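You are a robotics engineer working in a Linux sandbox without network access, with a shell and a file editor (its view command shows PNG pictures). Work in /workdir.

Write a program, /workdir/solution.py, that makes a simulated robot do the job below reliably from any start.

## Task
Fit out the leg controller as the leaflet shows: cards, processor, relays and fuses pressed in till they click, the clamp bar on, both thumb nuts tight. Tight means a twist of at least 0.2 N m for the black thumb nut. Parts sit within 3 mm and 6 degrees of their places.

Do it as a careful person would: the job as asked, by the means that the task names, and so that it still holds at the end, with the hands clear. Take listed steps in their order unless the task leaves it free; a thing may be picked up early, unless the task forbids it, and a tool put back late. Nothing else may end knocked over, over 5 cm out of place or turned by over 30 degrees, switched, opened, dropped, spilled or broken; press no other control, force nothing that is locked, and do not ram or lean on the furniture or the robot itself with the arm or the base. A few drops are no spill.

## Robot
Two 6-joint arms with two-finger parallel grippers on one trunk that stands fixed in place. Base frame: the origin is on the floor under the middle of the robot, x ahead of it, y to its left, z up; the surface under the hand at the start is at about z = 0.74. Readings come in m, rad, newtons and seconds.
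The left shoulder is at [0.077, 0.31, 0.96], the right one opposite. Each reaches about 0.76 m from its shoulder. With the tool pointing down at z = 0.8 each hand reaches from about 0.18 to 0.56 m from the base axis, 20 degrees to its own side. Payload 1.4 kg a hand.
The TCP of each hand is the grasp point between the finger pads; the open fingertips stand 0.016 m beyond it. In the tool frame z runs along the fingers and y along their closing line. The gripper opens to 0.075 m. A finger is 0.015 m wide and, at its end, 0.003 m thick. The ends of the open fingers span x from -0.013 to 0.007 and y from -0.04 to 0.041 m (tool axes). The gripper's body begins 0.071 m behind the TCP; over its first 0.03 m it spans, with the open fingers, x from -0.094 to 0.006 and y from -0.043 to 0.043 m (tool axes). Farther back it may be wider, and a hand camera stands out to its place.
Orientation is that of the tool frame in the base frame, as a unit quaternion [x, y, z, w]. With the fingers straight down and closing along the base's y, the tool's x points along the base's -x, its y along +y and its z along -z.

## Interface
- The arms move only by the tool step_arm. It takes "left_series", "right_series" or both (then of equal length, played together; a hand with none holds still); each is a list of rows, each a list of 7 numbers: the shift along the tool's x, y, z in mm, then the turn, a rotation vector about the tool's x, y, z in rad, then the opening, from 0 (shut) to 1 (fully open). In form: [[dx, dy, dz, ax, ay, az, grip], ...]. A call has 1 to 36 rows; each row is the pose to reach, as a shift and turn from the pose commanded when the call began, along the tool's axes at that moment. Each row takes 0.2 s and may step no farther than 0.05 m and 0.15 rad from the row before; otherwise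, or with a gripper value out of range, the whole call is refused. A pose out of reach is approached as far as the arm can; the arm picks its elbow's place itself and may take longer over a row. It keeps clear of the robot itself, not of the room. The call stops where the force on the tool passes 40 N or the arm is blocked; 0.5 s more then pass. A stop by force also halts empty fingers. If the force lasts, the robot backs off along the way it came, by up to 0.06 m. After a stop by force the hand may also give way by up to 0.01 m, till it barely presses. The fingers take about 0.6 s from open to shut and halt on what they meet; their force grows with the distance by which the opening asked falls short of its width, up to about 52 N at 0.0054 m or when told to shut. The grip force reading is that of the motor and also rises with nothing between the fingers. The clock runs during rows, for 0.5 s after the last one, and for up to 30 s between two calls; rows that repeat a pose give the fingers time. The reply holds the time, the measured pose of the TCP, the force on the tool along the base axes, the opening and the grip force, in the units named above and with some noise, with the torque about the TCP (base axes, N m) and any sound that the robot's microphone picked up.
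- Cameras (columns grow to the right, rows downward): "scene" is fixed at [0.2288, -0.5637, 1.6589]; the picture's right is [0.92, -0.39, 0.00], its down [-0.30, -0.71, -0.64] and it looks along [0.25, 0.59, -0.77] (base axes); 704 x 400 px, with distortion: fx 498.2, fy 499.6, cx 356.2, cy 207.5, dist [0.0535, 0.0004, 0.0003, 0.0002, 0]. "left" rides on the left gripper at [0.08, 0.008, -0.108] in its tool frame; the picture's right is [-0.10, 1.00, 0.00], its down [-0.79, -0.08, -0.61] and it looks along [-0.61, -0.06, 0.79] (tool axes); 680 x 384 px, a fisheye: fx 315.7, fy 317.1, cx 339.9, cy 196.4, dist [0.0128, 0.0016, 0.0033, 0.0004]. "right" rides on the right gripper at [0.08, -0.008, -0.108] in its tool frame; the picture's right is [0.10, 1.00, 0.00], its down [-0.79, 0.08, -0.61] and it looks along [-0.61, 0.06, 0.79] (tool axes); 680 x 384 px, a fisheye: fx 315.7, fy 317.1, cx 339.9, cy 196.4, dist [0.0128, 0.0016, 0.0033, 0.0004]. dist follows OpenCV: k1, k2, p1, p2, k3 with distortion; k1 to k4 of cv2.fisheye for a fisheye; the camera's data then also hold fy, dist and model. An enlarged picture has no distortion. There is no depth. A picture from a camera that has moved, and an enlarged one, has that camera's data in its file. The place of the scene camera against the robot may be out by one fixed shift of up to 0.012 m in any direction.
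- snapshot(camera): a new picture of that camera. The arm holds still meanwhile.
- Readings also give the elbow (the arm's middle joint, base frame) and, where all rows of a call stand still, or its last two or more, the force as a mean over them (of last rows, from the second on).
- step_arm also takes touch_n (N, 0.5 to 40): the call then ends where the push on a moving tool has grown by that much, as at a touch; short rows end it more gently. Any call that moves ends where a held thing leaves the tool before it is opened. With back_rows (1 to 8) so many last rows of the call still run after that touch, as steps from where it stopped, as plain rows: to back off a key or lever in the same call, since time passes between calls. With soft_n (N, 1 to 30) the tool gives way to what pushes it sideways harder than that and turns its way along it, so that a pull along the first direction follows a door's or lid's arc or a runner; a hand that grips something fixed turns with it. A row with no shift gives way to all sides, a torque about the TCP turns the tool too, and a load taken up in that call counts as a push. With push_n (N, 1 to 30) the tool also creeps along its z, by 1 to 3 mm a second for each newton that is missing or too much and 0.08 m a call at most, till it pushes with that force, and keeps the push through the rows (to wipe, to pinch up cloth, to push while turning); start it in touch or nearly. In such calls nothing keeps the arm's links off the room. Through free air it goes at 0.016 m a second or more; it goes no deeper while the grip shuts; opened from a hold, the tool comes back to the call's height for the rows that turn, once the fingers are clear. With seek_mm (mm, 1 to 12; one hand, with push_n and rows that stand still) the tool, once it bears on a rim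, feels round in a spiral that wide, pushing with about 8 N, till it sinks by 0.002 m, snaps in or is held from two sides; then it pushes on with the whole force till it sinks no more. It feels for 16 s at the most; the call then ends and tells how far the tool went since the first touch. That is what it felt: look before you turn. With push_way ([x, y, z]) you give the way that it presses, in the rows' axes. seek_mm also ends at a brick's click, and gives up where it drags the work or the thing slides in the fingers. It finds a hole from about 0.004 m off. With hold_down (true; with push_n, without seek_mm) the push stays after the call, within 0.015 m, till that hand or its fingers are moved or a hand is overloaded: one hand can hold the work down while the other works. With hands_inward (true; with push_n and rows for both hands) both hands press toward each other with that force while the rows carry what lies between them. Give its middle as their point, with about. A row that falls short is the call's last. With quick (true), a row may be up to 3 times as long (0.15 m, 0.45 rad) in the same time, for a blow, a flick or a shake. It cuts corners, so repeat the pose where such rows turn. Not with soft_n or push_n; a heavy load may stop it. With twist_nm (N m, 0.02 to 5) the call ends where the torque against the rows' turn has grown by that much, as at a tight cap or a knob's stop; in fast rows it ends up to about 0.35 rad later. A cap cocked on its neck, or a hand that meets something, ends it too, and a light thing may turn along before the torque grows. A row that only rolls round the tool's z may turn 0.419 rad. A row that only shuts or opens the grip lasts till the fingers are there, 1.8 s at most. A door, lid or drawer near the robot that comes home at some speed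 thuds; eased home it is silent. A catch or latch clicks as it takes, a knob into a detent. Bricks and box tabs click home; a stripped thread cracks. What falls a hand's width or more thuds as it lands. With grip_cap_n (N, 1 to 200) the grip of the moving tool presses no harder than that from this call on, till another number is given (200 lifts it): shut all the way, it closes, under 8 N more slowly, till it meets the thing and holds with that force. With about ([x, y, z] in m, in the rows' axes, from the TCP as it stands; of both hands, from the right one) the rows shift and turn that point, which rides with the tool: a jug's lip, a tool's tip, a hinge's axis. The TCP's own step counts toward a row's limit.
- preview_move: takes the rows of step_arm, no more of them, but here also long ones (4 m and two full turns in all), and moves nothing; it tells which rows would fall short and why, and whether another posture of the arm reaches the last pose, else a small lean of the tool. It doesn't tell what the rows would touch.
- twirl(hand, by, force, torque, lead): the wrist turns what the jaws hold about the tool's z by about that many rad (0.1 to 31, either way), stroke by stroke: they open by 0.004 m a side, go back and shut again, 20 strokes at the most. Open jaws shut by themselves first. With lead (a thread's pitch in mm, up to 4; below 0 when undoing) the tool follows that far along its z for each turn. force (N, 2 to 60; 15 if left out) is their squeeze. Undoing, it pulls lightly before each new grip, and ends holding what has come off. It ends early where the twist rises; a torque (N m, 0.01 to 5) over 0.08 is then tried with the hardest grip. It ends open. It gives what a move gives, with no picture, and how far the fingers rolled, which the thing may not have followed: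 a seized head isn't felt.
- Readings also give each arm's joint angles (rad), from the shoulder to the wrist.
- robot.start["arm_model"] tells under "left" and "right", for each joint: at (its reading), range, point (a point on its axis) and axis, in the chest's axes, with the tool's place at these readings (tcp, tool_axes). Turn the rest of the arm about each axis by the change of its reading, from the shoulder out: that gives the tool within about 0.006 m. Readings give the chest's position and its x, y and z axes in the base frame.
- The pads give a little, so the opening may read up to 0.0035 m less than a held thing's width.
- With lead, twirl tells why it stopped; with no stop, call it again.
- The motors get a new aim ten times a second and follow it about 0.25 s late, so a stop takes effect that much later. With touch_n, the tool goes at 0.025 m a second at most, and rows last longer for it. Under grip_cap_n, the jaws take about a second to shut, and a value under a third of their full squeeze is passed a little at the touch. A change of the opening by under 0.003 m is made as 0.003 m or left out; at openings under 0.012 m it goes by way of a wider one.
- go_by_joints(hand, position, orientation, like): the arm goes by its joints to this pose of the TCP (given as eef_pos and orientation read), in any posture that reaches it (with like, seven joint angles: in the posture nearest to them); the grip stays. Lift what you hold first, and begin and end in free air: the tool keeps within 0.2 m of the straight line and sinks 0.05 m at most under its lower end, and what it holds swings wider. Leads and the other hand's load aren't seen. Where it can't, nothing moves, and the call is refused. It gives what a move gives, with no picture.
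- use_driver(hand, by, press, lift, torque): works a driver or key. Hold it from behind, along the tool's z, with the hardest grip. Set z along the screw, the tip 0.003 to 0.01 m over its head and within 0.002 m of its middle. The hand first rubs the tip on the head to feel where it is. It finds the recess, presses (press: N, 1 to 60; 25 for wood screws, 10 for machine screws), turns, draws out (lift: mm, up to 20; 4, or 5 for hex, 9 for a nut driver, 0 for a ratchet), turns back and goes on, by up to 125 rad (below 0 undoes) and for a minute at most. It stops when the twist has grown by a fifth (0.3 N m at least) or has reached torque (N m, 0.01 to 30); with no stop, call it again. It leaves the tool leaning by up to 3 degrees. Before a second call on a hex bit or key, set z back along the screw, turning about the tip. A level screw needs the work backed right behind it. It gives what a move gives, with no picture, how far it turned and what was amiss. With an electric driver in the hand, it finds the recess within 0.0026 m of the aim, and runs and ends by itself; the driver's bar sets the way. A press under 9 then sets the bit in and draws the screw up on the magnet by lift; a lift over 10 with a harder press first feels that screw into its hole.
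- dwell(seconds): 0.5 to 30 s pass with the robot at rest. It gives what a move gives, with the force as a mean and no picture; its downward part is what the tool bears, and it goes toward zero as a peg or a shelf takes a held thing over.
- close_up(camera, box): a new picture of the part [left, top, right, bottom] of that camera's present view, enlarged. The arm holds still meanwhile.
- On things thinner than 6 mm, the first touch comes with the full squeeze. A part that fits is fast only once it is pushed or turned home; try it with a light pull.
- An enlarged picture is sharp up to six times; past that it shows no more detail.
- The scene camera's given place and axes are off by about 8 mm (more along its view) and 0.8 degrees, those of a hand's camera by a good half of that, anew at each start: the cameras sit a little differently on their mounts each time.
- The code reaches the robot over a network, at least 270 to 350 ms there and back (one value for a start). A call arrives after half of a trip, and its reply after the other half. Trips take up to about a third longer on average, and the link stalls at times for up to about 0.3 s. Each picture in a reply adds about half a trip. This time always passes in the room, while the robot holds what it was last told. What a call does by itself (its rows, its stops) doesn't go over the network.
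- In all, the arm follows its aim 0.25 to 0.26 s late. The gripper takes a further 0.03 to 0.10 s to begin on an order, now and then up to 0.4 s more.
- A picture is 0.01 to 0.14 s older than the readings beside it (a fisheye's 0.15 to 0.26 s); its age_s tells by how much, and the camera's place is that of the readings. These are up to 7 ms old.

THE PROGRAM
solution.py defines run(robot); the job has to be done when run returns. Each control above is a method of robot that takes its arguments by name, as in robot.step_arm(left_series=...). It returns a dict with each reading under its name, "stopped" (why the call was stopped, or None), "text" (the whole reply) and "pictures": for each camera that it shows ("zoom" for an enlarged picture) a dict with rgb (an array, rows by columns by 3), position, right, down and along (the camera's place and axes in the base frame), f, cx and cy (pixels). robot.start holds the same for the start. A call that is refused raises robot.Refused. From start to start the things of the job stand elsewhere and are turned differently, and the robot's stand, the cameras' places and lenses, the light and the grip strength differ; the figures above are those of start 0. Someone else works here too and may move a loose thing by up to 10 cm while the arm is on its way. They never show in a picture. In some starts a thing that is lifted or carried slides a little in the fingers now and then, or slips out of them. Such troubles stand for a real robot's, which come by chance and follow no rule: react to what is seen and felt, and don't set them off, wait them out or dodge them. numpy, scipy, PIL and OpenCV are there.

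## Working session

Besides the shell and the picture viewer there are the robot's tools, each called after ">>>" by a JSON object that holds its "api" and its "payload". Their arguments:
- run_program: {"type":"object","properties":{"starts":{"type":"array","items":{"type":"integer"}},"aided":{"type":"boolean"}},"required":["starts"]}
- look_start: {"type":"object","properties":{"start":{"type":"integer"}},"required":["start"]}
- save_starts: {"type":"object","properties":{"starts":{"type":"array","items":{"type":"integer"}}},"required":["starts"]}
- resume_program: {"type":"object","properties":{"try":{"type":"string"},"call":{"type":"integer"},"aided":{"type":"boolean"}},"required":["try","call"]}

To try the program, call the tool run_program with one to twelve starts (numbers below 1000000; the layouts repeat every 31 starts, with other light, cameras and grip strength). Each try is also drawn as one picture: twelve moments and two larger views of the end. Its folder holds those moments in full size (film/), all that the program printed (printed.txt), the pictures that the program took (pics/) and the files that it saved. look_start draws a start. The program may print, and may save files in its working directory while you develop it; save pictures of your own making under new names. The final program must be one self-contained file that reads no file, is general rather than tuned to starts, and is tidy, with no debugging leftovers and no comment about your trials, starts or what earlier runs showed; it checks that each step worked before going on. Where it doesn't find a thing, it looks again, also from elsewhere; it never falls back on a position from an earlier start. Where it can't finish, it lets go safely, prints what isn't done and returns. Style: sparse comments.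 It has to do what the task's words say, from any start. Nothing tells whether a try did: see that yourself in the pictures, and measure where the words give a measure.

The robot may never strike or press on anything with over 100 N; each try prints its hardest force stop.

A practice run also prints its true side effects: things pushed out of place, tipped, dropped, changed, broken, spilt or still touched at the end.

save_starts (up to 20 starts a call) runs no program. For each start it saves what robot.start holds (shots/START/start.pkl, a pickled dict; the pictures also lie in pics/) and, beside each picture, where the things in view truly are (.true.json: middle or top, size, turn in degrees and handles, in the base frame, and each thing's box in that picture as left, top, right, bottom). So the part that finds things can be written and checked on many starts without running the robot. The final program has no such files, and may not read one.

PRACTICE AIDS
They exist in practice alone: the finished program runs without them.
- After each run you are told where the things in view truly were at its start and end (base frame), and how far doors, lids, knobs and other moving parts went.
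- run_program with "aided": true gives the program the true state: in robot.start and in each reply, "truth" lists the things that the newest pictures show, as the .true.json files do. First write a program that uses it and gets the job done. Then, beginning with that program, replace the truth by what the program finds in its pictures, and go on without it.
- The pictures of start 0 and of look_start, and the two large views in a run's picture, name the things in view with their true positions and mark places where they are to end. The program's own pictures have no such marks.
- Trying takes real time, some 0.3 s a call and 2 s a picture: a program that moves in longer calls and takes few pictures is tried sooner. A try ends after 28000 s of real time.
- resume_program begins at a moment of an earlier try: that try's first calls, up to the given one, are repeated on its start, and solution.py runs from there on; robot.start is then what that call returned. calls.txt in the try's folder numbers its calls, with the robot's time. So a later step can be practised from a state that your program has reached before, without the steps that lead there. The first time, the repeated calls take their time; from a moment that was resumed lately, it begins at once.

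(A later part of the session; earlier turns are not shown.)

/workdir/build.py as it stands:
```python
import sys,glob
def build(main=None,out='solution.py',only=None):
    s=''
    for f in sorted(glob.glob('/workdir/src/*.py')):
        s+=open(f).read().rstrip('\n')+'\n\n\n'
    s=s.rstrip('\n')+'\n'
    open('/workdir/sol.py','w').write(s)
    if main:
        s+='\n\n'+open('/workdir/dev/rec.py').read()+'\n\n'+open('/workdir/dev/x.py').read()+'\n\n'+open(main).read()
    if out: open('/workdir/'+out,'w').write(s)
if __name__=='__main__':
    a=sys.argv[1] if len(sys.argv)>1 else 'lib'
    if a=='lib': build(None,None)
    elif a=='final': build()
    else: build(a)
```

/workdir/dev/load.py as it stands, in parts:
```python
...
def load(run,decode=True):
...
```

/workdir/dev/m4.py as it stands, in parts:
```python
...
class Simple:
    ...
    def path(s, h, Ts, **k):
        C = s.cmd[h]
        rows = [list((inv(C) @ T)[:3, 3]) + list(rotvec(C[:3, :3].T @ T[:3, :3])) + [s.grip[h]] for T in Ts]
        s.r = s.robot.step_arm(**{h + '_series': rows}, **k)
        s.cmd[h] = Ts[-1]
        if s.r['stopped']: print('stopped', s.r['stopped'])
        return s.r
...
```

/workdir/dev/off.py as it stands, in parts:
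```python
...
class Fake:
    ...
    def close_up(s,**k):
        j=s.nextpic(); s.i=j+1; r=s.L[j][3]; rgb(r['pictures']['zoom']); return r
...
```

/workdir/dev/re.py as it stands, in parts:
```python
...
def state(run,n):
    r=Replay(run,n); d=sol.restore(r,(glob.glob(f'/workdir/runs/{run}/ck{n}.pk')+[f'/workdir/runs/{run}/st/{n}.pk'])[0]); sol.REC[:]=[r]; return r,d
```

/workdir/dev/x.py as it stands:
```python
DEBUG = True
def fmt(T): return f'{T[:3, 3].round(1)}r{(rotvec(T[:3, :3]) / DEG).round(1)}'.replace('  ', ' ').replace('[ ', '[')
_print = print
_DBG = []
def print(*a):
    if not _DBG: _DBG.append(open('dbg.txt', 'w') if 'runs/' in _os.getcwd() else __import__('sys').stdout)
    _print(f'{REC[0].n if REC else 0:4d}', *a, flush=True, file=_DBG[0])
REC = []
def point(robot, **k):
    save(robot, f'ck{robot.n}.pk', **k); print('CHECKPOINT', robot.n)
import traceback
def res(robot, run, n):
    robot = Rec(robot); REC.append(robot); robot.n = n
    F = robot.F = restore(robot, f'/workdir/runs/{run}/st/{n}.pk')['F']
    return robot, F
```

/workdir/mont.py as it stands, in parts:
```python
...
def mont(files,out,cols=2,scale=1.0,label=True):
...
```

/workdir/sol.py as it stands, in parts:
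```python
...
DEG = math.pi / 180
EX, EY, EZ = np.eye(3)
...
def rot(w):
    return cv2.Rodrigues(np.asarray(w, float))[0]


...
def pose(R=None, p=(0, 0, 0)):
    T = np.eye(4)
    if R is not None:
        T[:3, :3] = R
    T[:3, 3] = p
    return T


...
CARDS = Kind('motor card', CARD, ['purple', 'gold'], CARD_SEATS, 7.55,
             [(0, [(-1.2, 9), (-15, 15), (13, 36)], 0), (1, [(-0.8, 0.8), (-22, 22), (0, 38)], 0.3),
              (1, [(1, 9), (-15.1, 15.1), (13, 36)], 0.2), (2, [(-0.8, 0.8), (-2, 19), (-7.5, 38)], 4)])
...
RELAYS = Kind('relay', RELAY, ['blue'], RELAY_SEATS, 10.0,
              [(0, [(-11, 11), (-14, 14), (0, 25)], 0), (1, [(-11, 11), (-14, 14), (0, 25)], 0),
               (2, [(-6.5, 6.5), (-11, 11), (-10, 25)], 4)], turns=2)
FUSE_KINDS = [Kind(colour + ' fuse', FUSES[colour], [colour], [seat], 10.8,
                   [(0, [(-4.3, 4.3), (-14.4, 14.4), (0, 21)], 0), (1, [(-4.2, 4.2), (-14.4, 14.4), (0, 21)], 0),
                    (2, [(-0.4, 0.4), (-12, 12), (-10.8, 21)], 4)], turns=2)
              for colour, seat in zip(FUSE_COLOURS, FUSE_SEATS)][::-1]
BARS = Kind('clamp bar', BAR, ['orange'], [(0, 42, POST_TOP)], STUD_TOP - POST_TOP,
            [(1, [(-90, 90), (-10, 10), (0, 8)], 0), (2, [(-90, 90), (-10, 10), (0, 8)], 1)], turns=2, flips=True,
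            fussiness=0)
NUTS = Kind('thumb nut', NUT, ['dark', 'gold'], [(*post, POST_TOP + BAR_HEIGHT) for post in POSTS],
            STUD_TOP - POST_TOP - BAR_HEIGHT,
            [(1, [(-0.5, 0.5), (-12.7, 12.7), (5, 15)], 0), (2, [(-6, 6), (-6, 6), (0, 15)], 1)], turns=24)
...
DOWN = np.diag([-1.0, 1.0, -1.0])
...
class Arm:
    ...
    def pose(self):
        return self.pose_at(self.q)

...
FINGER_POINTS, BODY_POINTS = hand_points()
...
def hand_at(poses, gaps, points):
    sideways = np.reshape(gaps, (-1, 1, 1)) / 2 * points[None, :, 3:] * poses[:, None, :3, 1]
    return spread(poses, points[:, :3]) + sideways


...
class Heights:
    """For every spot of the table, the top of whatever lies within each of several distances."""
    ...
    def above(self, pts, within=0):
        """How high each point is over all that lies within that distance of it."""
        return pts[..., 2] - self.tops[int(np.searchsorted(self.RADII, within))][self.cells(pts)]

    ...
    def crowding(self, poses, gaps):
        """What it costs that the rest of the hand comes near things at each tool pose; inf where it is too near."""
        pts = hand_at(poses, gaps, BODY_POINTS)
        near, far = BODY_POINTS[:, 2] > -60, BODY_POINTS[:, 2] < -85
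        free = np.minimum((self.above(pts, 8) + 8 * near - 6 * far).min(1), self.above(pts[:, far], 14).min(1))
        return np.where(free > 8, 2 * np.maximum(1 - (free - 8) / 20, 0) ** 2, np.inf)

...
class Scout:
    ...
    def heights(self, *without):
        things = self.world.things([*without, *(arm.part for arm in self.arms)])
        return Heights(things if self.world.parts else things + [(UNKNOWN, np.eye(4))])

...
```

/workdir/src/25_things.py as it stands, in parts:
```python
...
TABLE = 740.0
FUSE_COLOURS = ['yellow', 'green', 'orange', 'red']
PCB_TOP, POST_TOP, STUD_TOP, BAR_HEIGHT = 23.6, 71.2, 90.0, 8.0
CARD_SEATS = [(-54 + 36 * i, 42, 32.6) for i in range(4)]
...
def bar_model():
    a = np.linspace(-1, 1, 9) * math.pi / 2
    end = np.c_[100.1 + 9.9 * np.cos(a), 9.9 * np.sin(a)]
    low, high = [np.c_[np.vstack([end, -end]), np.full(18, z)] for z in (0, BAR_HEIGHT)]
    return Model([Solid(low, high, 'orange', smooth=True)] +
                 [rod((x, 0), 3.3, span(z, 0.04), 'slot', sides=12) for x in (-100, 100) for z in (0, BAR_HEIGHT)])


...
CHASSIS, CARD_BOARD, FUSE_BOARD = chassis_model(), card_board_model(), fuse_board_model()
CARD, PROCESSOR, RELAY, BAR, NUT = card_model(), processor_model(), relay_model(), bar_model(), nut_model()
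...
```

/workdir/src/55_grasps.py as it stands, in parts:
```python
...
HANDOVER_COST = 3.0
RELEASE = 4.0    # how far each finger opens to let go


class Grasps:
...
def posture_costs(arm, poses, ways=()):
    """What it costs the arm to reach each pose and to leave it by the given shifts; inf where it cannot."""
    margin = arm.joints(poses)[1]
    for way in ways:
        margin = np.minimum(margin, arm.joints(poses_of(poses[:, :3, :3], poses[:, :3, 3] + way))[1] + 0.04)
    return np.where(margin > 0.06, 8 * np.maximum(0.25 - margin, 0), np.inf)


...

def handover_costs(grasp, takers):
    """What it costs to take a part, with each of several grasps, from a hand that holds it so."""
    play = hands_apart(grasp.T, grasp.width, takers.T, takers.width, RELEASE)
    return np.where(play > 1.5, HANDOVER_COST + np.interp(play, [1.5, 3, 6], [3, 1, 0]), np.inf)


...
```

```bash
cd /workdir; for s in 0 9; do grep -v -e holder -e cand runs/029_start$s/dbg.txt | cut -c1-190 | tail -48; done
```

```text
  37     inspect clamp bar 0.76 0 [535.7 332.7 760.5]r[-2. -2.1 90. ] 0 [-0.3 -0.3  0.2]
  37   plan clamp bar 0.2 ('left', '[45. 0. 12.]r[180.  0.  0.]', np.float64(20.0), '[535.1 377.7 772.5]r[125.9 126.  2.9]')
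  39     sight 0.72 305 0.96 3995 [0.5 0.6 0.1] 0.6
  42     sight 0.74 305 0.95 3962 [-0.1  0.1 -0. ] 0.5
  46     shut 18.9 20.0
  49     hold 0.71 [-1.1 -0.1 0.7]r[0.7 0.6 -0.1] 18.9 1.3
  49   bring left 0.0 0.0 False
  49       way [17. -3.]
  51     hold 0.74 [0.1 -0.1 0.2]r[0.4 -0.1 0. ] 18.9 0.2
  51     offset [-6.7 -1.9 44.9]r[0.3 0.1 0.1]
  54     hold 0.72 [0.1 -0.1 0.2]r[0.4 -0.2 0. ] 18.9 0.1
  54     offset [-1.5 -0.7 27.9]r[0.1 -0.1 0. ]
  56     landed [0. -0.7 20.7]r[-0.  0.  0.1] [0, 0]
  58       ! stopped in row 2 (left hand): the force on the tool changed by as much as was asked; the commanded pose now lies on the row's line, as far along as the tool got None
  59     hold 0.71 [0. 0. 0.5]r[-0.1 0.7 0. ] 18.9 0.4
  59     offset [0.5 -0.3 0.8]r[0.5 -0.8 0.1]
  64   seated 0.83 [-0.1 0.4 1.3]r[0.1 -0.6 0. ]
  65       anchored [-0.1 -0.2  2.6] 0.4
  67   seated 0.78 [-0.4 0.3 1. ]r[0.2 -0.4 0. ]
  71     inspect thumb nut 0.46 0.79 [579.5 406.7 753. ]r[1.4 0. 9.7] 2 [-0.4  0.4  1.5]
  71   plan thumb nut 1.0 ('left', '[-0.8 -2.9 17. ]r[-142.8 -109.6  -0. ]', np.float64(25.4), '[579.3 403.3 769.9]r[-132.2 -120.5  -1.3]')
  73     sight 0.7 125 0.83 537 [ 0.8 -0.4 -1.2] 3.4
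  77     sight 0.74 116 0.79 535 [-0.3 -0.7 -0.9] 2.5
  83     shut 24.1 25.4
  86     hold 0.5 [-0.3 -0.5 0. ]r[2.3 -0.7 0. ] 24.1 0.7
  86   bring left 0.1 0.1 False
  86       way [14. -3.]
  88     hold 0.45 [0. -0. -0.1]r[-0.3 -0.1 -0. ] 24.1 0.1
  88     offset [1.4 -0.3 33.5]r[0. 0.2 0.1]
  88 lean 2.403898210079685 [-0.1 -1. 19.1]r[141.7 108.7 -3. ] [-100.  42.  79.2]r[0. 0. 0.]
  91     hold 0.47 [-0.1 -0.2 -0.3]r[-0.4 0.3 0.1] 24.1 0.0
  91     offset [-0.2 0.7 21.5]r[-0.3 0.1 0. ]
  93     landed [-0.4 -0.6 14. ]r[-0.1 -0.2 0.1] [0. 0.]
  94     hold 0.44 [-0.2 -0.2 -0.4]r[-0.2 0.1 0.1] 24.1 0.1
  94     offset [-0.5 0.5 13.9]r[-0.1 -0.1 -0. ]
  96       ! stopped in row 1 (left hand): the force on the tool changed by as much as was asked; the commanded pose now lies on the row's line, as far along as the tool got None
  97     hold 0.44 [-0.3 -0.6 0.3]r[-2.8 1.1 0.1] 24.1 0.4
  97     offset [-0.5 -1.4 4.8]r[-2.4 0.6 -0.3]
  37     inspect clamp bar 0.58 0 [559.6 326.7 760.5]r[-4.5 -4.6 90.6] 6 [ 0.3 -0.1 -0.2]
  37   plan clamp bar 6.1 ('left', '[73.8 0. 18.6]r[-0. -165.  -0.]', np.float64(20.0), '[556.9 400.4 779. ]r[121.6 -121.8  22.2]')
  37       way [30.  0. -2.]
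  39     sight 0.72 314 0.97 2464 [ 0.2 -1.4  1.8] 0.8
  42     sight 0.72 292 0.98 2264 [-0.   0.1 -0.3] 0.9
  46     shut 19.2 20.0
  49     hold 0.75 [0.3 0.3 0.4]r[0.2 0.7 -0.3] 19.2 0.4
  49   bring left 4.0 4.0 False
  49       way [35. 12. -3.]
  51     hold 0.6 [-0.6 0.  0.5]r[0.1 -0.3 0.1] 19.2 0.8
  51     offset [2.5 1.3 44.4]r[0.1 -0.7 -0.1]
  54     hold 0.6 [0.2 -0.1 -0.2]r[0.1 0.1 0. ] 19.2 0.3
  54     offset [0.8 0.2 26.3]r[0.1 -0.3 -0.1]
  58     landed [-1.6 0.8 22.9]r[0.2 0.3 -0. ] [0, 0]
  60       ! stopped in row 2 (left hand): the force on the tool changed by as much as was asked; the commanded pose now lies on the row's line, as far along as the tool got None
  61     hold 0.57 [1.2 -0.6 -4.1]r[0.2 -2.5 0.4] 18.9 1.9
  61     offset [-1.2 0.3 2.4]r[0.7 0.6 -0.1]
  66   seated 0.63 [-1.9 0.3 1.8]r[-1.1 -1. -0. ]
  67       anchored [ 0.1 -0.1  1.3] 0.2
  69   seated 0.65 [-0.5 0.6 1.8]r[-0.9 0.1 -0. ]
  73     inspect thumb nut 0.42 0.78 [599.4 318.5 755.2]r[-5.  -1.5 161.9] 3 [-0.5  0.2  3.3]
  73   plan thumb nut 2.4 ('left', '[2.1 -3.6 17.2]r[-139.3  80.4  37.3]', np.float64(25.4), '[597.4 322.4 772.4]r[97.2 117.8 -22.3]')
  75     sight 0.7 117 0.78 526 [-0.4 -0.6 -4.2] 3.0
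  80     sight 0.67 119 0.76 477 [ 0.5  0.3 -0.2] 0.6
  85 TROUBLE Trouble the fingers did not get round the thumb nut
  93     inspect thumb nut 0.45 0.76 [607.1 418.3 753.4]r[1.6 -5.5 30. ] 2 [0.2 1.3 1.7]
  93   plan thumb nut 1.5 ('left', '[-3.7 -3.7 18.9]r[-58. 140.  15.5]', np.float64(25.4), '[604.2 412.3 771.9]r[-91.8 117.2 23.7]')
  95     sight 0.7 113 0.78 514 [ 0.5  2.1 -3.3] 4.3
  98     sight 0.66 115 0.74 479 [-0.3 -1.5  1.2] 1.1
 104     shut 24.6 25.4
 107     hold 0.47 [-0.1 -0.3 0.9]r[-0.5 0.4 -0.1] 24.6 0.7
 107   bring left 0.4 0.4 False
 107       way [ 4. -2.]
 109     hold 0.39 [0.3 0.1 -0.1]r[0.3 -0.7 -0.1] 24.6 0.1
 109     offset [-6.1 0.1 33.4]r[-0.2 0.6 0.5]
 109 lean 30.09988749434744 [-2.8 -2.7 19.4]r[-57.9 139.4 16. ] [-100.  42.  79.2]r[0. 0. 0.]
 112     hold 0.45 [0.5 0.4 -0.3]r[0.6 -0.5 -0. ] 24.6 0.1
 112     offset [-0.6 -0.8 22.9]r[0.5 0. -0. ]
 115     landed [0.5 -0.3 11.7]r[-0.1 -0.1 0. ] [0. 0.]
 116     hold 0.44 [0.4 0.3 -0.3]r[0.5 -0.4 -0. ] 24.6 0.1
 116     offset [0.5 -1.9 12.2]r[-0.1 -0.2 -0.1]
 118       ! stopped in row 2 (left hand): the force on the tool changed by as much as was asked; the commanded pose now lies on the row's line, as far along as the tool got None
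 119     hold 0.43 [0.2 0.1 -0.1]r[-0.7 0.7 0. ] 24.6 0.1
 119     offset [1.4 1.3 5.1]r[1.5 -1.2 -0.6]
```

```bash
cd /workdir; cat > dev/k4.py <<'EOF'
def short(r): return [l for l in r['text'].split('\n') if not l.startswith(('right', 'chest', 'left_joint', 'left_elbow', 'truth'))]
def nut(robot, F, arm):
    r = robot.close_up(camera='left', box=[220, 100, 460, 340])
    print([(t.get('middle'), t.get('turned') or t.get('turn')) for t in (r['truth'] if isinstance(r['truth'], list) else r['truth']['things']) if 'nut' in str(t.get('name'))] if 0 else [t for t in r['truth'] if 'nut' in str(t)])
def run(robot):
    robot, F = res(robot, '029_start0', 96)
    arm = F.arms[0]; part = arm.part; seat = NUTS.seats[0]
    nut(robot, F, arm)
    for k in range(5):
        r = robot.twirl(hand='left', by=9.0, lead=1.0, force=15, torque=0.3); print(short(r))
        nut(robot, F, arm)
        if 'twist' in str(r['stopped']) or 'tight' in r['text']: break
EOF
python3 build.py dev/k4.py
```

```text
(no output)
```

>>> {"api": "resume_program", "payload": {"try": "029_start0", "call": 96, "aided": true}}

```text
start 0: the program ran to its end; ended at 473 s after 11 calls; force stops 0; side effects: ctl bar is still touched; ctl nut is still touched; picture: runs/030_start0/film.png
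truly, at the start (base frame, m): leg controller chassis middle [0.47, 0.054, 0.785], turned 34.0 degrees; orange clamp bar middle [0.538, 0.33, 0.763], turned -90.0 degrees; purple motor card middle [0.472, 0.412, 0.775], turned -90.0 degrees; purple motor card middle [0.472, 0.356, 0.775], turned -90.0 degrees; purple motor card middle [0.503, 0.297, 0.765], turned 102.0 degrees; purple motor card middle [0.433, 0.219, 0.756], turned 62.0 degrees; yellow blade fuse middle [0.637, -0.267, 0.756], turned 0.0 degrees; green blade fuse middle [0.447, -0.171, 0.755], turned 55.0 degrees; orange blade fuse middle [0.599, -0.318, 0.755], turned 21.0 degrees; red blade fuse middle [0.508, -0.223, 0.755], turned 148.0 degrees; blue power relay middle [0.409, -0.282, 0.751], turned 71.0 degrees; blue power relay middle [0.43, -0.372, 0.751], turned -57.0 degrees; red processor module middle [0.556, -0.156, 0.764], turned -90.0 degrees; black thumb nut middle [0.646, 0.341, 0.747], turned -87.0 degrees; black thumb nut middle [0.582, 0.403, 0.758], turned 71.0 degrees; motor card board middle [0.53, 0.33, 0.753], turned -90.0 degrees
truly, at the end (base frame, m): leg controller chassis middle [0.47, 0.053, 0.785], turned 34.0 degrees; orange clamp bar middle [0.447, 0.087, 0.814], turned 34.0 degrees; purple motor card middle [0.472, 0.412, 0.775], turned -90.0 degrees; purple motor card middle [0.472, 0.356, 0.775], turned -90.0 degrees; purple motor card middle [0.51, 0.299, 0.762], turned 172.0 degrees; purple motor card middle [0.433, 0.219, 0.756], turned 61.0 degrees; yellow blade fuse middle [0.637, -0.267, 0.756], turned 0.0 degrees; green blade fuse middle [0.447, -0.171, 0.755], turned 55.0 degrees; orange blade fuse middle [0.599, -0.318, 0.755], turned 21.0 degrees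; red blade fuse middle [0.508, -0.223, 0.755], turned 148.0 degrees; blue power relay middle [0.409, -0.282, 0.751], turned 71.0 degrees; blue power relay middle [0.43, -0.372, 0.751], turned -57.0 degrees; red processor module middle [0.556, -0.156, 0.764], turned -90.0 degrees; black thumb nut middle [0.646, 0.341, 0.747], turned -87.0 degrees; black thumb nut middle [0.364, 0.032, 0.831], turned -15.0 degrees; fuse and relay board middle [0.53, -0.228, 0.753], turned -90.0 degrees
```

```bash
cd /workdir; cat runs/030_start0/dbg.txt | cut -c1-900; tail -3 runs/030_start0/printed.txt
```

```text
  97 [{'name': 'black thumb nut', 'centre': [0.646, 0.341, 0.747], 'size': [0.026, 0.026, 0.015], 'yaw': -87.0, 'tilt': 0, 'foot_top_z': [0.74, 0.755]}, {'name': 'black thumb nut', 'centre': [0.364, 0.033, 0.831], 'size': [0.026, 0.026, 0.015], 'yaw': 93.0, 'tilt': 0, 'foot_top_z': [0.824, 0.839]}]
  98 ['clock: 296.2', 'left_eef_pos: [0.3598, 0.0291, 0.8394]', 'left_orientation: [0.985, 0.167, 0.01, 0.035]', 'left_contact_force: [-0.3, -0.7, 0.1]', 'left_mean force: [-0.53, 0.13, -0.01]', 'left_wrist_torque: [0.0, 0.02, 0.23]', 'left_finger_gap: 0.0747', 'left_grasp_force: 0.1', 'fingers rolled: 1.501', 'strokes: 3']
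  99 [{'name': 'black thumb nut', 'centre': [0.646, 0.341, 0.747], 'size': [0.026, 0.026, 0.015], 'yaw': -87.0, 'tilt': 0, 'foot_top_z': [0.74, 0.755]}, {'name': 'black thumb nut', 'centre': [0.364, 0.033, 0.831], 'size': [0.026, 0.026, 0.015], 'yaw': 11.0, 'tilt': 0, 'foot_top_z': [0.824, 0.839]}]
 100 ['clock: 359.9', 'left_eef_pos: [0.3608, 0.0303, 0.8286]', 'left_orientation: [0.967, 0.252, 0.004, 0.038]', 'left_contact_force: [-1.3, 1.0, -0.1]', 'left_mean force: [-0.76, 0.59, 0.08]', 'left_wrist_torque: [0.01, 0.05, 0.0]', 'left_finger_gap: 0.0751', 'left_grasp_force: 0.1', 'fingers rolled: 0.035', 'strokes: 2']
 101 [{'name': 'black thumb nut', 'centre': [0.646, 0.341, 0.747], 'size': [0.026, 0.026, 0.015], 'yaw': -87.0, 'tilt': 0, 'foot_top_z': [0.74, 0.755]}, {'name': 'black thumb nut', 'centre': [0.364, 0.033, 0.831], 'size': [0.026, 0.026, 0.015], 'yaw': 10.0, 'tilt': 0, 'foot_top_z': [0.824, 0.839]}]
 102 ['clock: 406.5', 'left_eef_pos: [0.3554, 0.0283, 0.8289]', 'left_orientation: [0.841, 0.539, -0.013, 0.036]', 'left_contact_force: [0.2, 0.1, 1.0]', 'left_mean force: [0.3, -0.64, 0.69]', 'left_wrist_torque: [-0.09, -0.05, -0.08]', 'left_finger_gap: 0.0248', 'left_grasp_force: 11.6', 'fingers rolled: 0.0', 'strokes: 0', 'stopped: the grip shut on nothing']
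 103 [{'name': 'black thumb nut', 'centre': [0.646, 0.341, 0.747], 'size': [0.026, 0.026, 0.015], 'yaw': -87.0, 'tilt': 0, 'foot_top_z': [0.74, 0.755]}, {'name': 'black thumb nut', 'centre': [0.364, 0.032, 0.831], 'size': [0.026, 0.026, 0.015], 'yaw': 14.0, 'tilt': 0, 'foot_top_z': [0.824, 0.839]}]
 104 ['clock: 469.1', 'left_eef_pos: [0.3583, 0.0298, 0.8132]', 'left_orientation: [0.986, 0.166, 0.007, 0.03]', 'left_contact_force: [-1.5, 1.0, 0.4]', 'left_mean force: [-1.13, 1.76, 0.29]', 'left_wrist_torque: [0.04, 0.02, 0.13]', 'left_finger_gap: 0.0237', 'left_grasp_force: 9.8', 'fingers rolled: 0.541', 'strokes: 2', 'stopped: the grip shut on nothing']
 105 [{'name': 'black thumb nut', 'centre': [0.646, 0.341, 0.747], 'size': [0.026, 0.026, 0.015], 'yaw': -87.0, 'tilt': 0, 'foot_top_z': [0.74, 0.755]}, {'name': 'black thumb nut', 'centre': [0.364, 0.032, 0.831], 'size': [0.026, 0.026, 0.015], 'yaw': -14.0, 'tilt': 0, 'foot_top_z': [0.824, 0.839]}]
 106 ['clock: 472.5', 'left_eef_pos: [0.3595, 0.0304, 0.8131]', 'left_orientation: [0.985, 0.168, 0.011, 0.038]', 'left_contact_force: [0.6, -1.6, 2.1]', 'left_mean force: [1.36, -2.05, 1.06]', 'left_wrist_torque: [0.36, 0.1, 0.29]', 'left_finger_gap: 0.0233', 'left_grasp_force: 16.4', 'fingers rolled: 0.0', 'strokes: 0', 'stopped: the jaws are shut, and hold nothing']
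 107 [{'name': 'black thumb nut', 'centre': [0.646, 0.341, 0.747], 'size': [0.026, 0.026, 0.015], 'yaw': -87.0, 'tilt': 0, 'foot_top_z': [0.74, 0.755]}, {'name': 'black thumb nut', 'centre': [0.364, 0.032, 0.831], 'size': [0.026, 0.026, 0.015], 'yaw': -15.0, 'tilt': 0, 'foot_top_z': [0.824, 0.839]}]
```

```bash
cd /workdir; export OMP_NUM_THREADS=1 OPENBLAS_NUM_THREADS=1; python3 - <<'EOF'
import sys; sys.path.insert(0,'/workdir')
from dev.load import *
L=load('030_start0',False); ims=[]
for n,name,k,r in L:
    if name=='close_up':
        if n in(97,99): print([t for t in r['truth'] if 'bar' in t['name'] or 'chassis' in t['name']])
        ims.append(lab(cv2.resize(rgb(r['pictures']['zoom']),(500,500)),n))
    if name=='twirl' and n==98: print(r['text'][-700:], r['stopped'])
mont(ims,'/workdir/tmp/a.png',3)
EOF
```

```text
[{'name': 'leg controller chassis', 'centre': [0.47, 0.054, 0.785], 'size': [0.24, 0.15, 0.09], 'yaw': 34.0, 'tilt': 0, 'foot_top_z': [0.74, 0.83]}, {'name': 'orange clamp bar', 'centre': [0.448, 0.089, 0.814], 'size': [0.22, 0.02, 0.008], 'yaw': 34.0, 'tilt': 0, 'foot_top_z': [0.81, 0.818]}]
: [-0.53, 0.13, -0.01]
left_wrist_torque: [0.0, 0.02, 0.23]
left_finger_gap: 0.0747
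left_grasp_force: 0.1
left_joint angles: [0.826, 0.485, 0.0, 1.798, 0.787, 1.55, -1.979]
left_elbow: [0.157, 0.1948, 1.1941]
right_eef_pos: [0.2697, -0.4511, 0.9799]
right_orientation: [-0.002, 1.0, -0.001, 0.0]
right_contact_force: [0.2, -0.5, 1.0]
right_mean force: [0.04, -0.03, -0.05]
right_wrist_torque: [0.01, -0.02, -0.03]
right_finger_gap: 0.0751
right_grasp_force: 0.0
right_joint angles: [-0.538, 0.087, 0.0, 1.735, 1.319, 1.571, -0.541]
right_elbow: [0.0971, -0.322, 1.223]
chest position: [0.0, 0.0, 0.9601]
chest axes: [[1.0, 0.0, 0.0], [0.0, 1.0, 0.0], [0.0, 0.0, 1.0]]
fingers rolled: 1.501
strokes: 3 None
[{'name': 'leg controller chassis', 'centre': [0.47, 0.054, 0.785], 'size': [0.24, 0.15, 0.09], 'yaw': 34.0, 'tilt': 0, 'foot_top_z': [0.74, 0.83]}, {'name': 'orange clamp bar', 'centre': [0.448, 0.088, 0.814], 'size': [0.22, 0.02, 0.008], 'yaw': 34.0, 'tilt': 0, 'foot_top_z': [0.81, 0.818]}]
```

View /workdir/tmp/a.png

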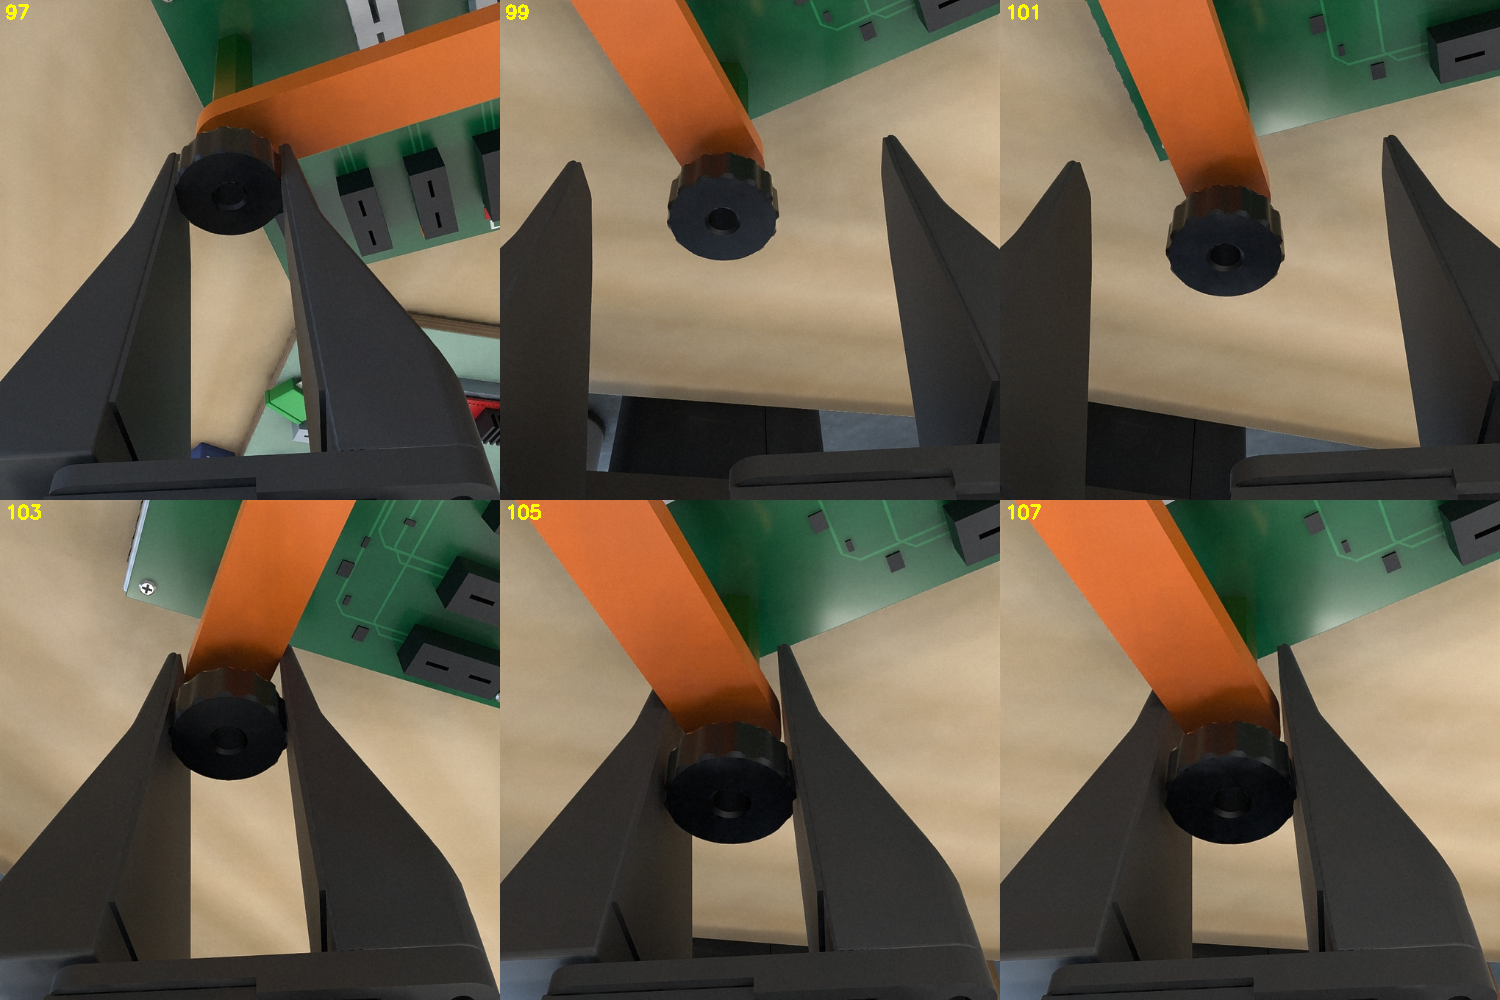

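```bash
cd /workdir; cat > tmp/e1.py <<'EOF'
import sys; sys.path.insert(0,'/workdir')
from dev.ed import *
sub('25_things.py',"23.6, 71.2, 90.0, 8.0","23.6, 70.3, 90.0, 8.0")
sub('25_things.py',"np.c_[100.1 + 9.9 * np.cos(a), 9.9 * np.sin(a)]","np.c_[100 + 10 * np.cos(a), 10 * np.sin(a)]")
sub('55_grasps.py','''def handover_costs(''','''def nut_strokes(arms, heights, seat):
    """The best way to turn a nut on its seat: (arm, the tool's poses along one clockwise stroke)."""
    turns = np.array([pose(rot(-EZ * k * STROKE_STEP)) for k in range(2 * round(2 * math.pi / STROKE_STEP))])
    options = [(np.inf, None, None)]
    for arm, lean in itertools.product(arms, np.arange(-60, 61, 7.5) * DEG):
        R = rot(EY * lean) @ DOWN
        poses = seat @ turns @ pose(R, 10.5 * EZ - 10 * R[:, 2])
        cost = posture_costs(arm, poses, [8 * EZ, 35 * EZ]) + heights.crowding(poses, NUT_WIDTH + 12)
        cost[heights.above(hand_at(poses, NUT_WIDTH + 12, FINGER_POINTS)).min(1) < 1] = np.inf
        for n in range(4, 22):
            each = np.lib.stride_tricks.sliding_window_view(cost, n).max(1)
            i = int(each.argmin())
            options.append((each[i] + 4 / ((n - 2) * STROKE_STEP) + 3 * lean ** 2, arm, poses[i:i + n]))
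    return min(options, key=lambda option: option[0])[1:]


def handover_costs(''')
sub('55_grasps.py','''RELEASE = 4.0    # how far each finger opens to let go
''','''RELEASE = 4.0    # how far each finger opens to let go
NUT_WIDTH, STROKE_STEP = 25.4, 0.115
''')
EOF
python3 tmp/e1.py; python3 build.py; cat > dev/nutfeas.py <<'EOF'
from dev.re import *
import json
r,d=state('029_start0',96); F=d['F']
for a in F.arms: a.part=None
F.world.estimate.x[:36]=0
for s in range(31):
    t=json.load(open(glob.glob(f'/workdir/shots/{s}/**/*scene*.true.json',recursive=True)[0]))
    t=t if isinstance(t,list) else t['things']
    c=[x for x in t if 'chassis' in x['name']][0]
    C=pose(rot(EZ*c['yaw']*DEG),[c['centre'][0]*1000,c['centre'][1]*1000,TABLE])
    things=[(CHASSIS,C),(BAR,C@BARS.seats[0])]+[(CARD,C@S) for S in CARDS.seats]+[(RELAY,C@S) for S in RELAYS.seats]+[(k.model,C@k.seats[0]) for k in FUSE_KINDS]
    out=[]
    for i,S in enumerate(NUTS.seats):
        arm,P=nut_strokes(F.arms,Heights(things+[(NUT,C@NUTS.seats[1-i])]),C@S)
        out.append(f'{(C@S)[:2,3].round()} '+(f'{arm.hand[0]} lean {math.acos(-P[0][2,2])/DEG:.0f} range {(len(P)-1)*STROKE_STEP:.1f}' if arm else 'NONE'))
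    print(s,' | '.join(out))
EOF
export OMP_NUM_THREADS=1 OPENBLAS_NUM_THREADS=1; time python3 -m dev.nutfeas
```

```text
0 [364.  33.] l lean 0 range 2.3 | [529. 145.] l lean 15 range 2.3
1 [395. -33.] r lean 0 range 2.3 | [595. -23.] r lean 38 range 1.2
2 [424.   3.] l lean 8 range 2.3 | [617. -48.] r lean 45 range 1.0
3 [633. 107.] l lean 38 range 1.2 | [435.  79.] l lean 0 range 2.3
4 [606. 240.] l lean 38 range 2.1 | [610.  40.] l lean 45 range 1.5
5 [553. 231.] l lean 15 range 2.3 | [549.  31.] l lean 38 range 1.8
6 [408. -36.] r lean 0 range 2.3 | [456. 158.] l lean 0 range 2.3
7 [598.  -3.] r lean 45 range 1.0 | [401.  28.] l lean 0 range 2.3
8 [591. -15.] r lean 45 range 1.3 | [403.  54.] l lean 0 range 2.3
9 [562. 150.] l lean 30 range 2.3 | [562. -50.] r lean 38 range 1.8
10 [462. -41.] r lean 8 range 2.3 | [480. 158.] l lean 8 range 2.3
11 [582. -20.] r lean 38 range 1.3 | [396.  52.] l lean 0 range 2.3
12 [477.  -3.] r lean 23 range 2.3 | [508. 194.] l lean 8 range 2.3
13 [569. 136.] l lean 30 range 2.1 | [538. -61.] r lean 30 range 2.1
14 [419. 111.] l lean 0 range 2.3 | [619. 107.] l lean 38 range 1.3
15 [602. -48.] r lean 38 range 1.3 | [ 425. -142.] r lean 0 range 2.3
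16 [556. 259.] l lean 15 range 2.3 | [566.  59.] l lean 38 range 1.8
17 [521. 153.] l lean 15 range 2.3 | [514. -46.] r lean 23 range 2.0
18 [562. 150.] l lean 30 range 2.3 | [562. -50.] r lean 38 range 1.8
19 [507.  48.] l lean 23 range 2.3 | [ 525. -151.] r lean 15 range 2.3
20 [ 598. -135.] r lean 38 range 1.8 | [ 401. -100.] r lean 0 range 2.3
21 [389.  21.] l lean 0 range 2.3 | [559. 127.] l lean 30 range 2.2
22 [562. 150.] l lean 30 range 2.3 | [562. -50.] r lean 38 range 1.8
23 [569.  34.] l lean 38 range 1.6 | [ 545. -164.] r lean 15 range 2.2
24 [578. -36.] r lean 38 range 1.5 | [384.  12.] l lean 0 range 2.3
25 [405.  58.] l lean 0 range 2.3 | [602.  27.] l lean 38 range 1.0
26 [567. 159.] l lean 30 range 2.2 | [557. -41.] r lean 38 range 1.8
27 [552.  36.] l lean 38 range 2.0 | [366. 108.] l lean 0 range 2.3
28 [562. 150.] l lean 30 range 2.3 | [562. -50.] r lean 38 range 1.8
29 [461. -41.] r lean 8 range 2.3 | [499. 155.] l lean 8 range 2.3
30 [561.  63.] l lean 38 range 2.0 | [ 551. -137.] r lean 23 range 2.2
real	0m11.552s
user	0m10.590s
sys	0m0.807s
```

```bash
cd /workdir; ls; wc -l src/* dev/*; cat build.py
```

```text
build.py
dev
mont.py
old
pics
runs
shots
sol.py
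solution.py
src
start0
tmp
   159 src/10_geom.py
   141 src/20_model.py
   133 src/25_things.py
    64 src/27_kinds.py
   277 src/30_vision.py
   144 src/35_search.py
   330 src/40_arm.py
   149 src/45_space.py
   278 src/50_world.py
   256 src/55_grasps.py
   157 src/60_moves.py
   174 src/65_hands.py
   184 src/70_job.py
    12 dev/b1.py
    13 dev/b2.py
    34 dev/ba0.py
     3 dev/both.sh
    44 dev/cal_board.py
    42 dev/cal_ch.py
    55 dev/cal_grip.py
    35 dev/cal_nut.py
    69 dev/cal_parts.py
    21 dev/crop.py
     7 dev/ed.py
    21 dev/feas.py
    26 dev/fkerr.py
    22 dev/fkerr2.py
    20 dev/fric.py
    13 dev/hv.py
    13 dev/j1.py
    41 dev/j2.py
    13 dev/j3.py
    10 dev/j4.py
    25 dev/k1.py
    10 dev/k2.py
    13 dev/k3.py
    12 dev/k4.py
    23 dev/kp.py
    12 dev/kq.py
    21 dev/lag.py
    25 dev/load.py
    80 dev/m1.py
    80 dev/m2.py
    75 dev/m3.py
    70 dev/m4.py
    20 dev/m5.py
    58 dev/m6.py
    27 dev/m7.py
    28 dev/m8.py
    16 dev/nutfeas.py
    65 dev/off.py
    15 dev/re.py
    52 dev/rec.py
     9 dev/s1.py
    11 dev/show.py
    50 dev/simple.py
    64 dev/vis.py
    15 dev/x.py
  3836 total
import sys,glob
def build(main=None,out='solution.py',only=None):
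    s=''
    for f in sorted(glob.glob('/workdir/src/*.py')):
        s+=open(f).read().rstrip('\n')+'\n\n\n'
    s=s.rstrip('\n')+'\n'
    open('/workdir/sol.py','w').write(s)
    if main:
        s+='\n\n'+open('/workdir/dev/rec.py').read()+'\n\n'+open('/workdir/dev/x.py').read()+'\n\n'+open(main).read()
    if out: open('/workdir/'+out,'w').write(s)
if __name__=='__main__':
    a=sys.argv[1] if len(sys.argv)>1 else 'lib'
    if a=='lib': build(None,None)
    elif a=='final': build()
    else: build(a)
```

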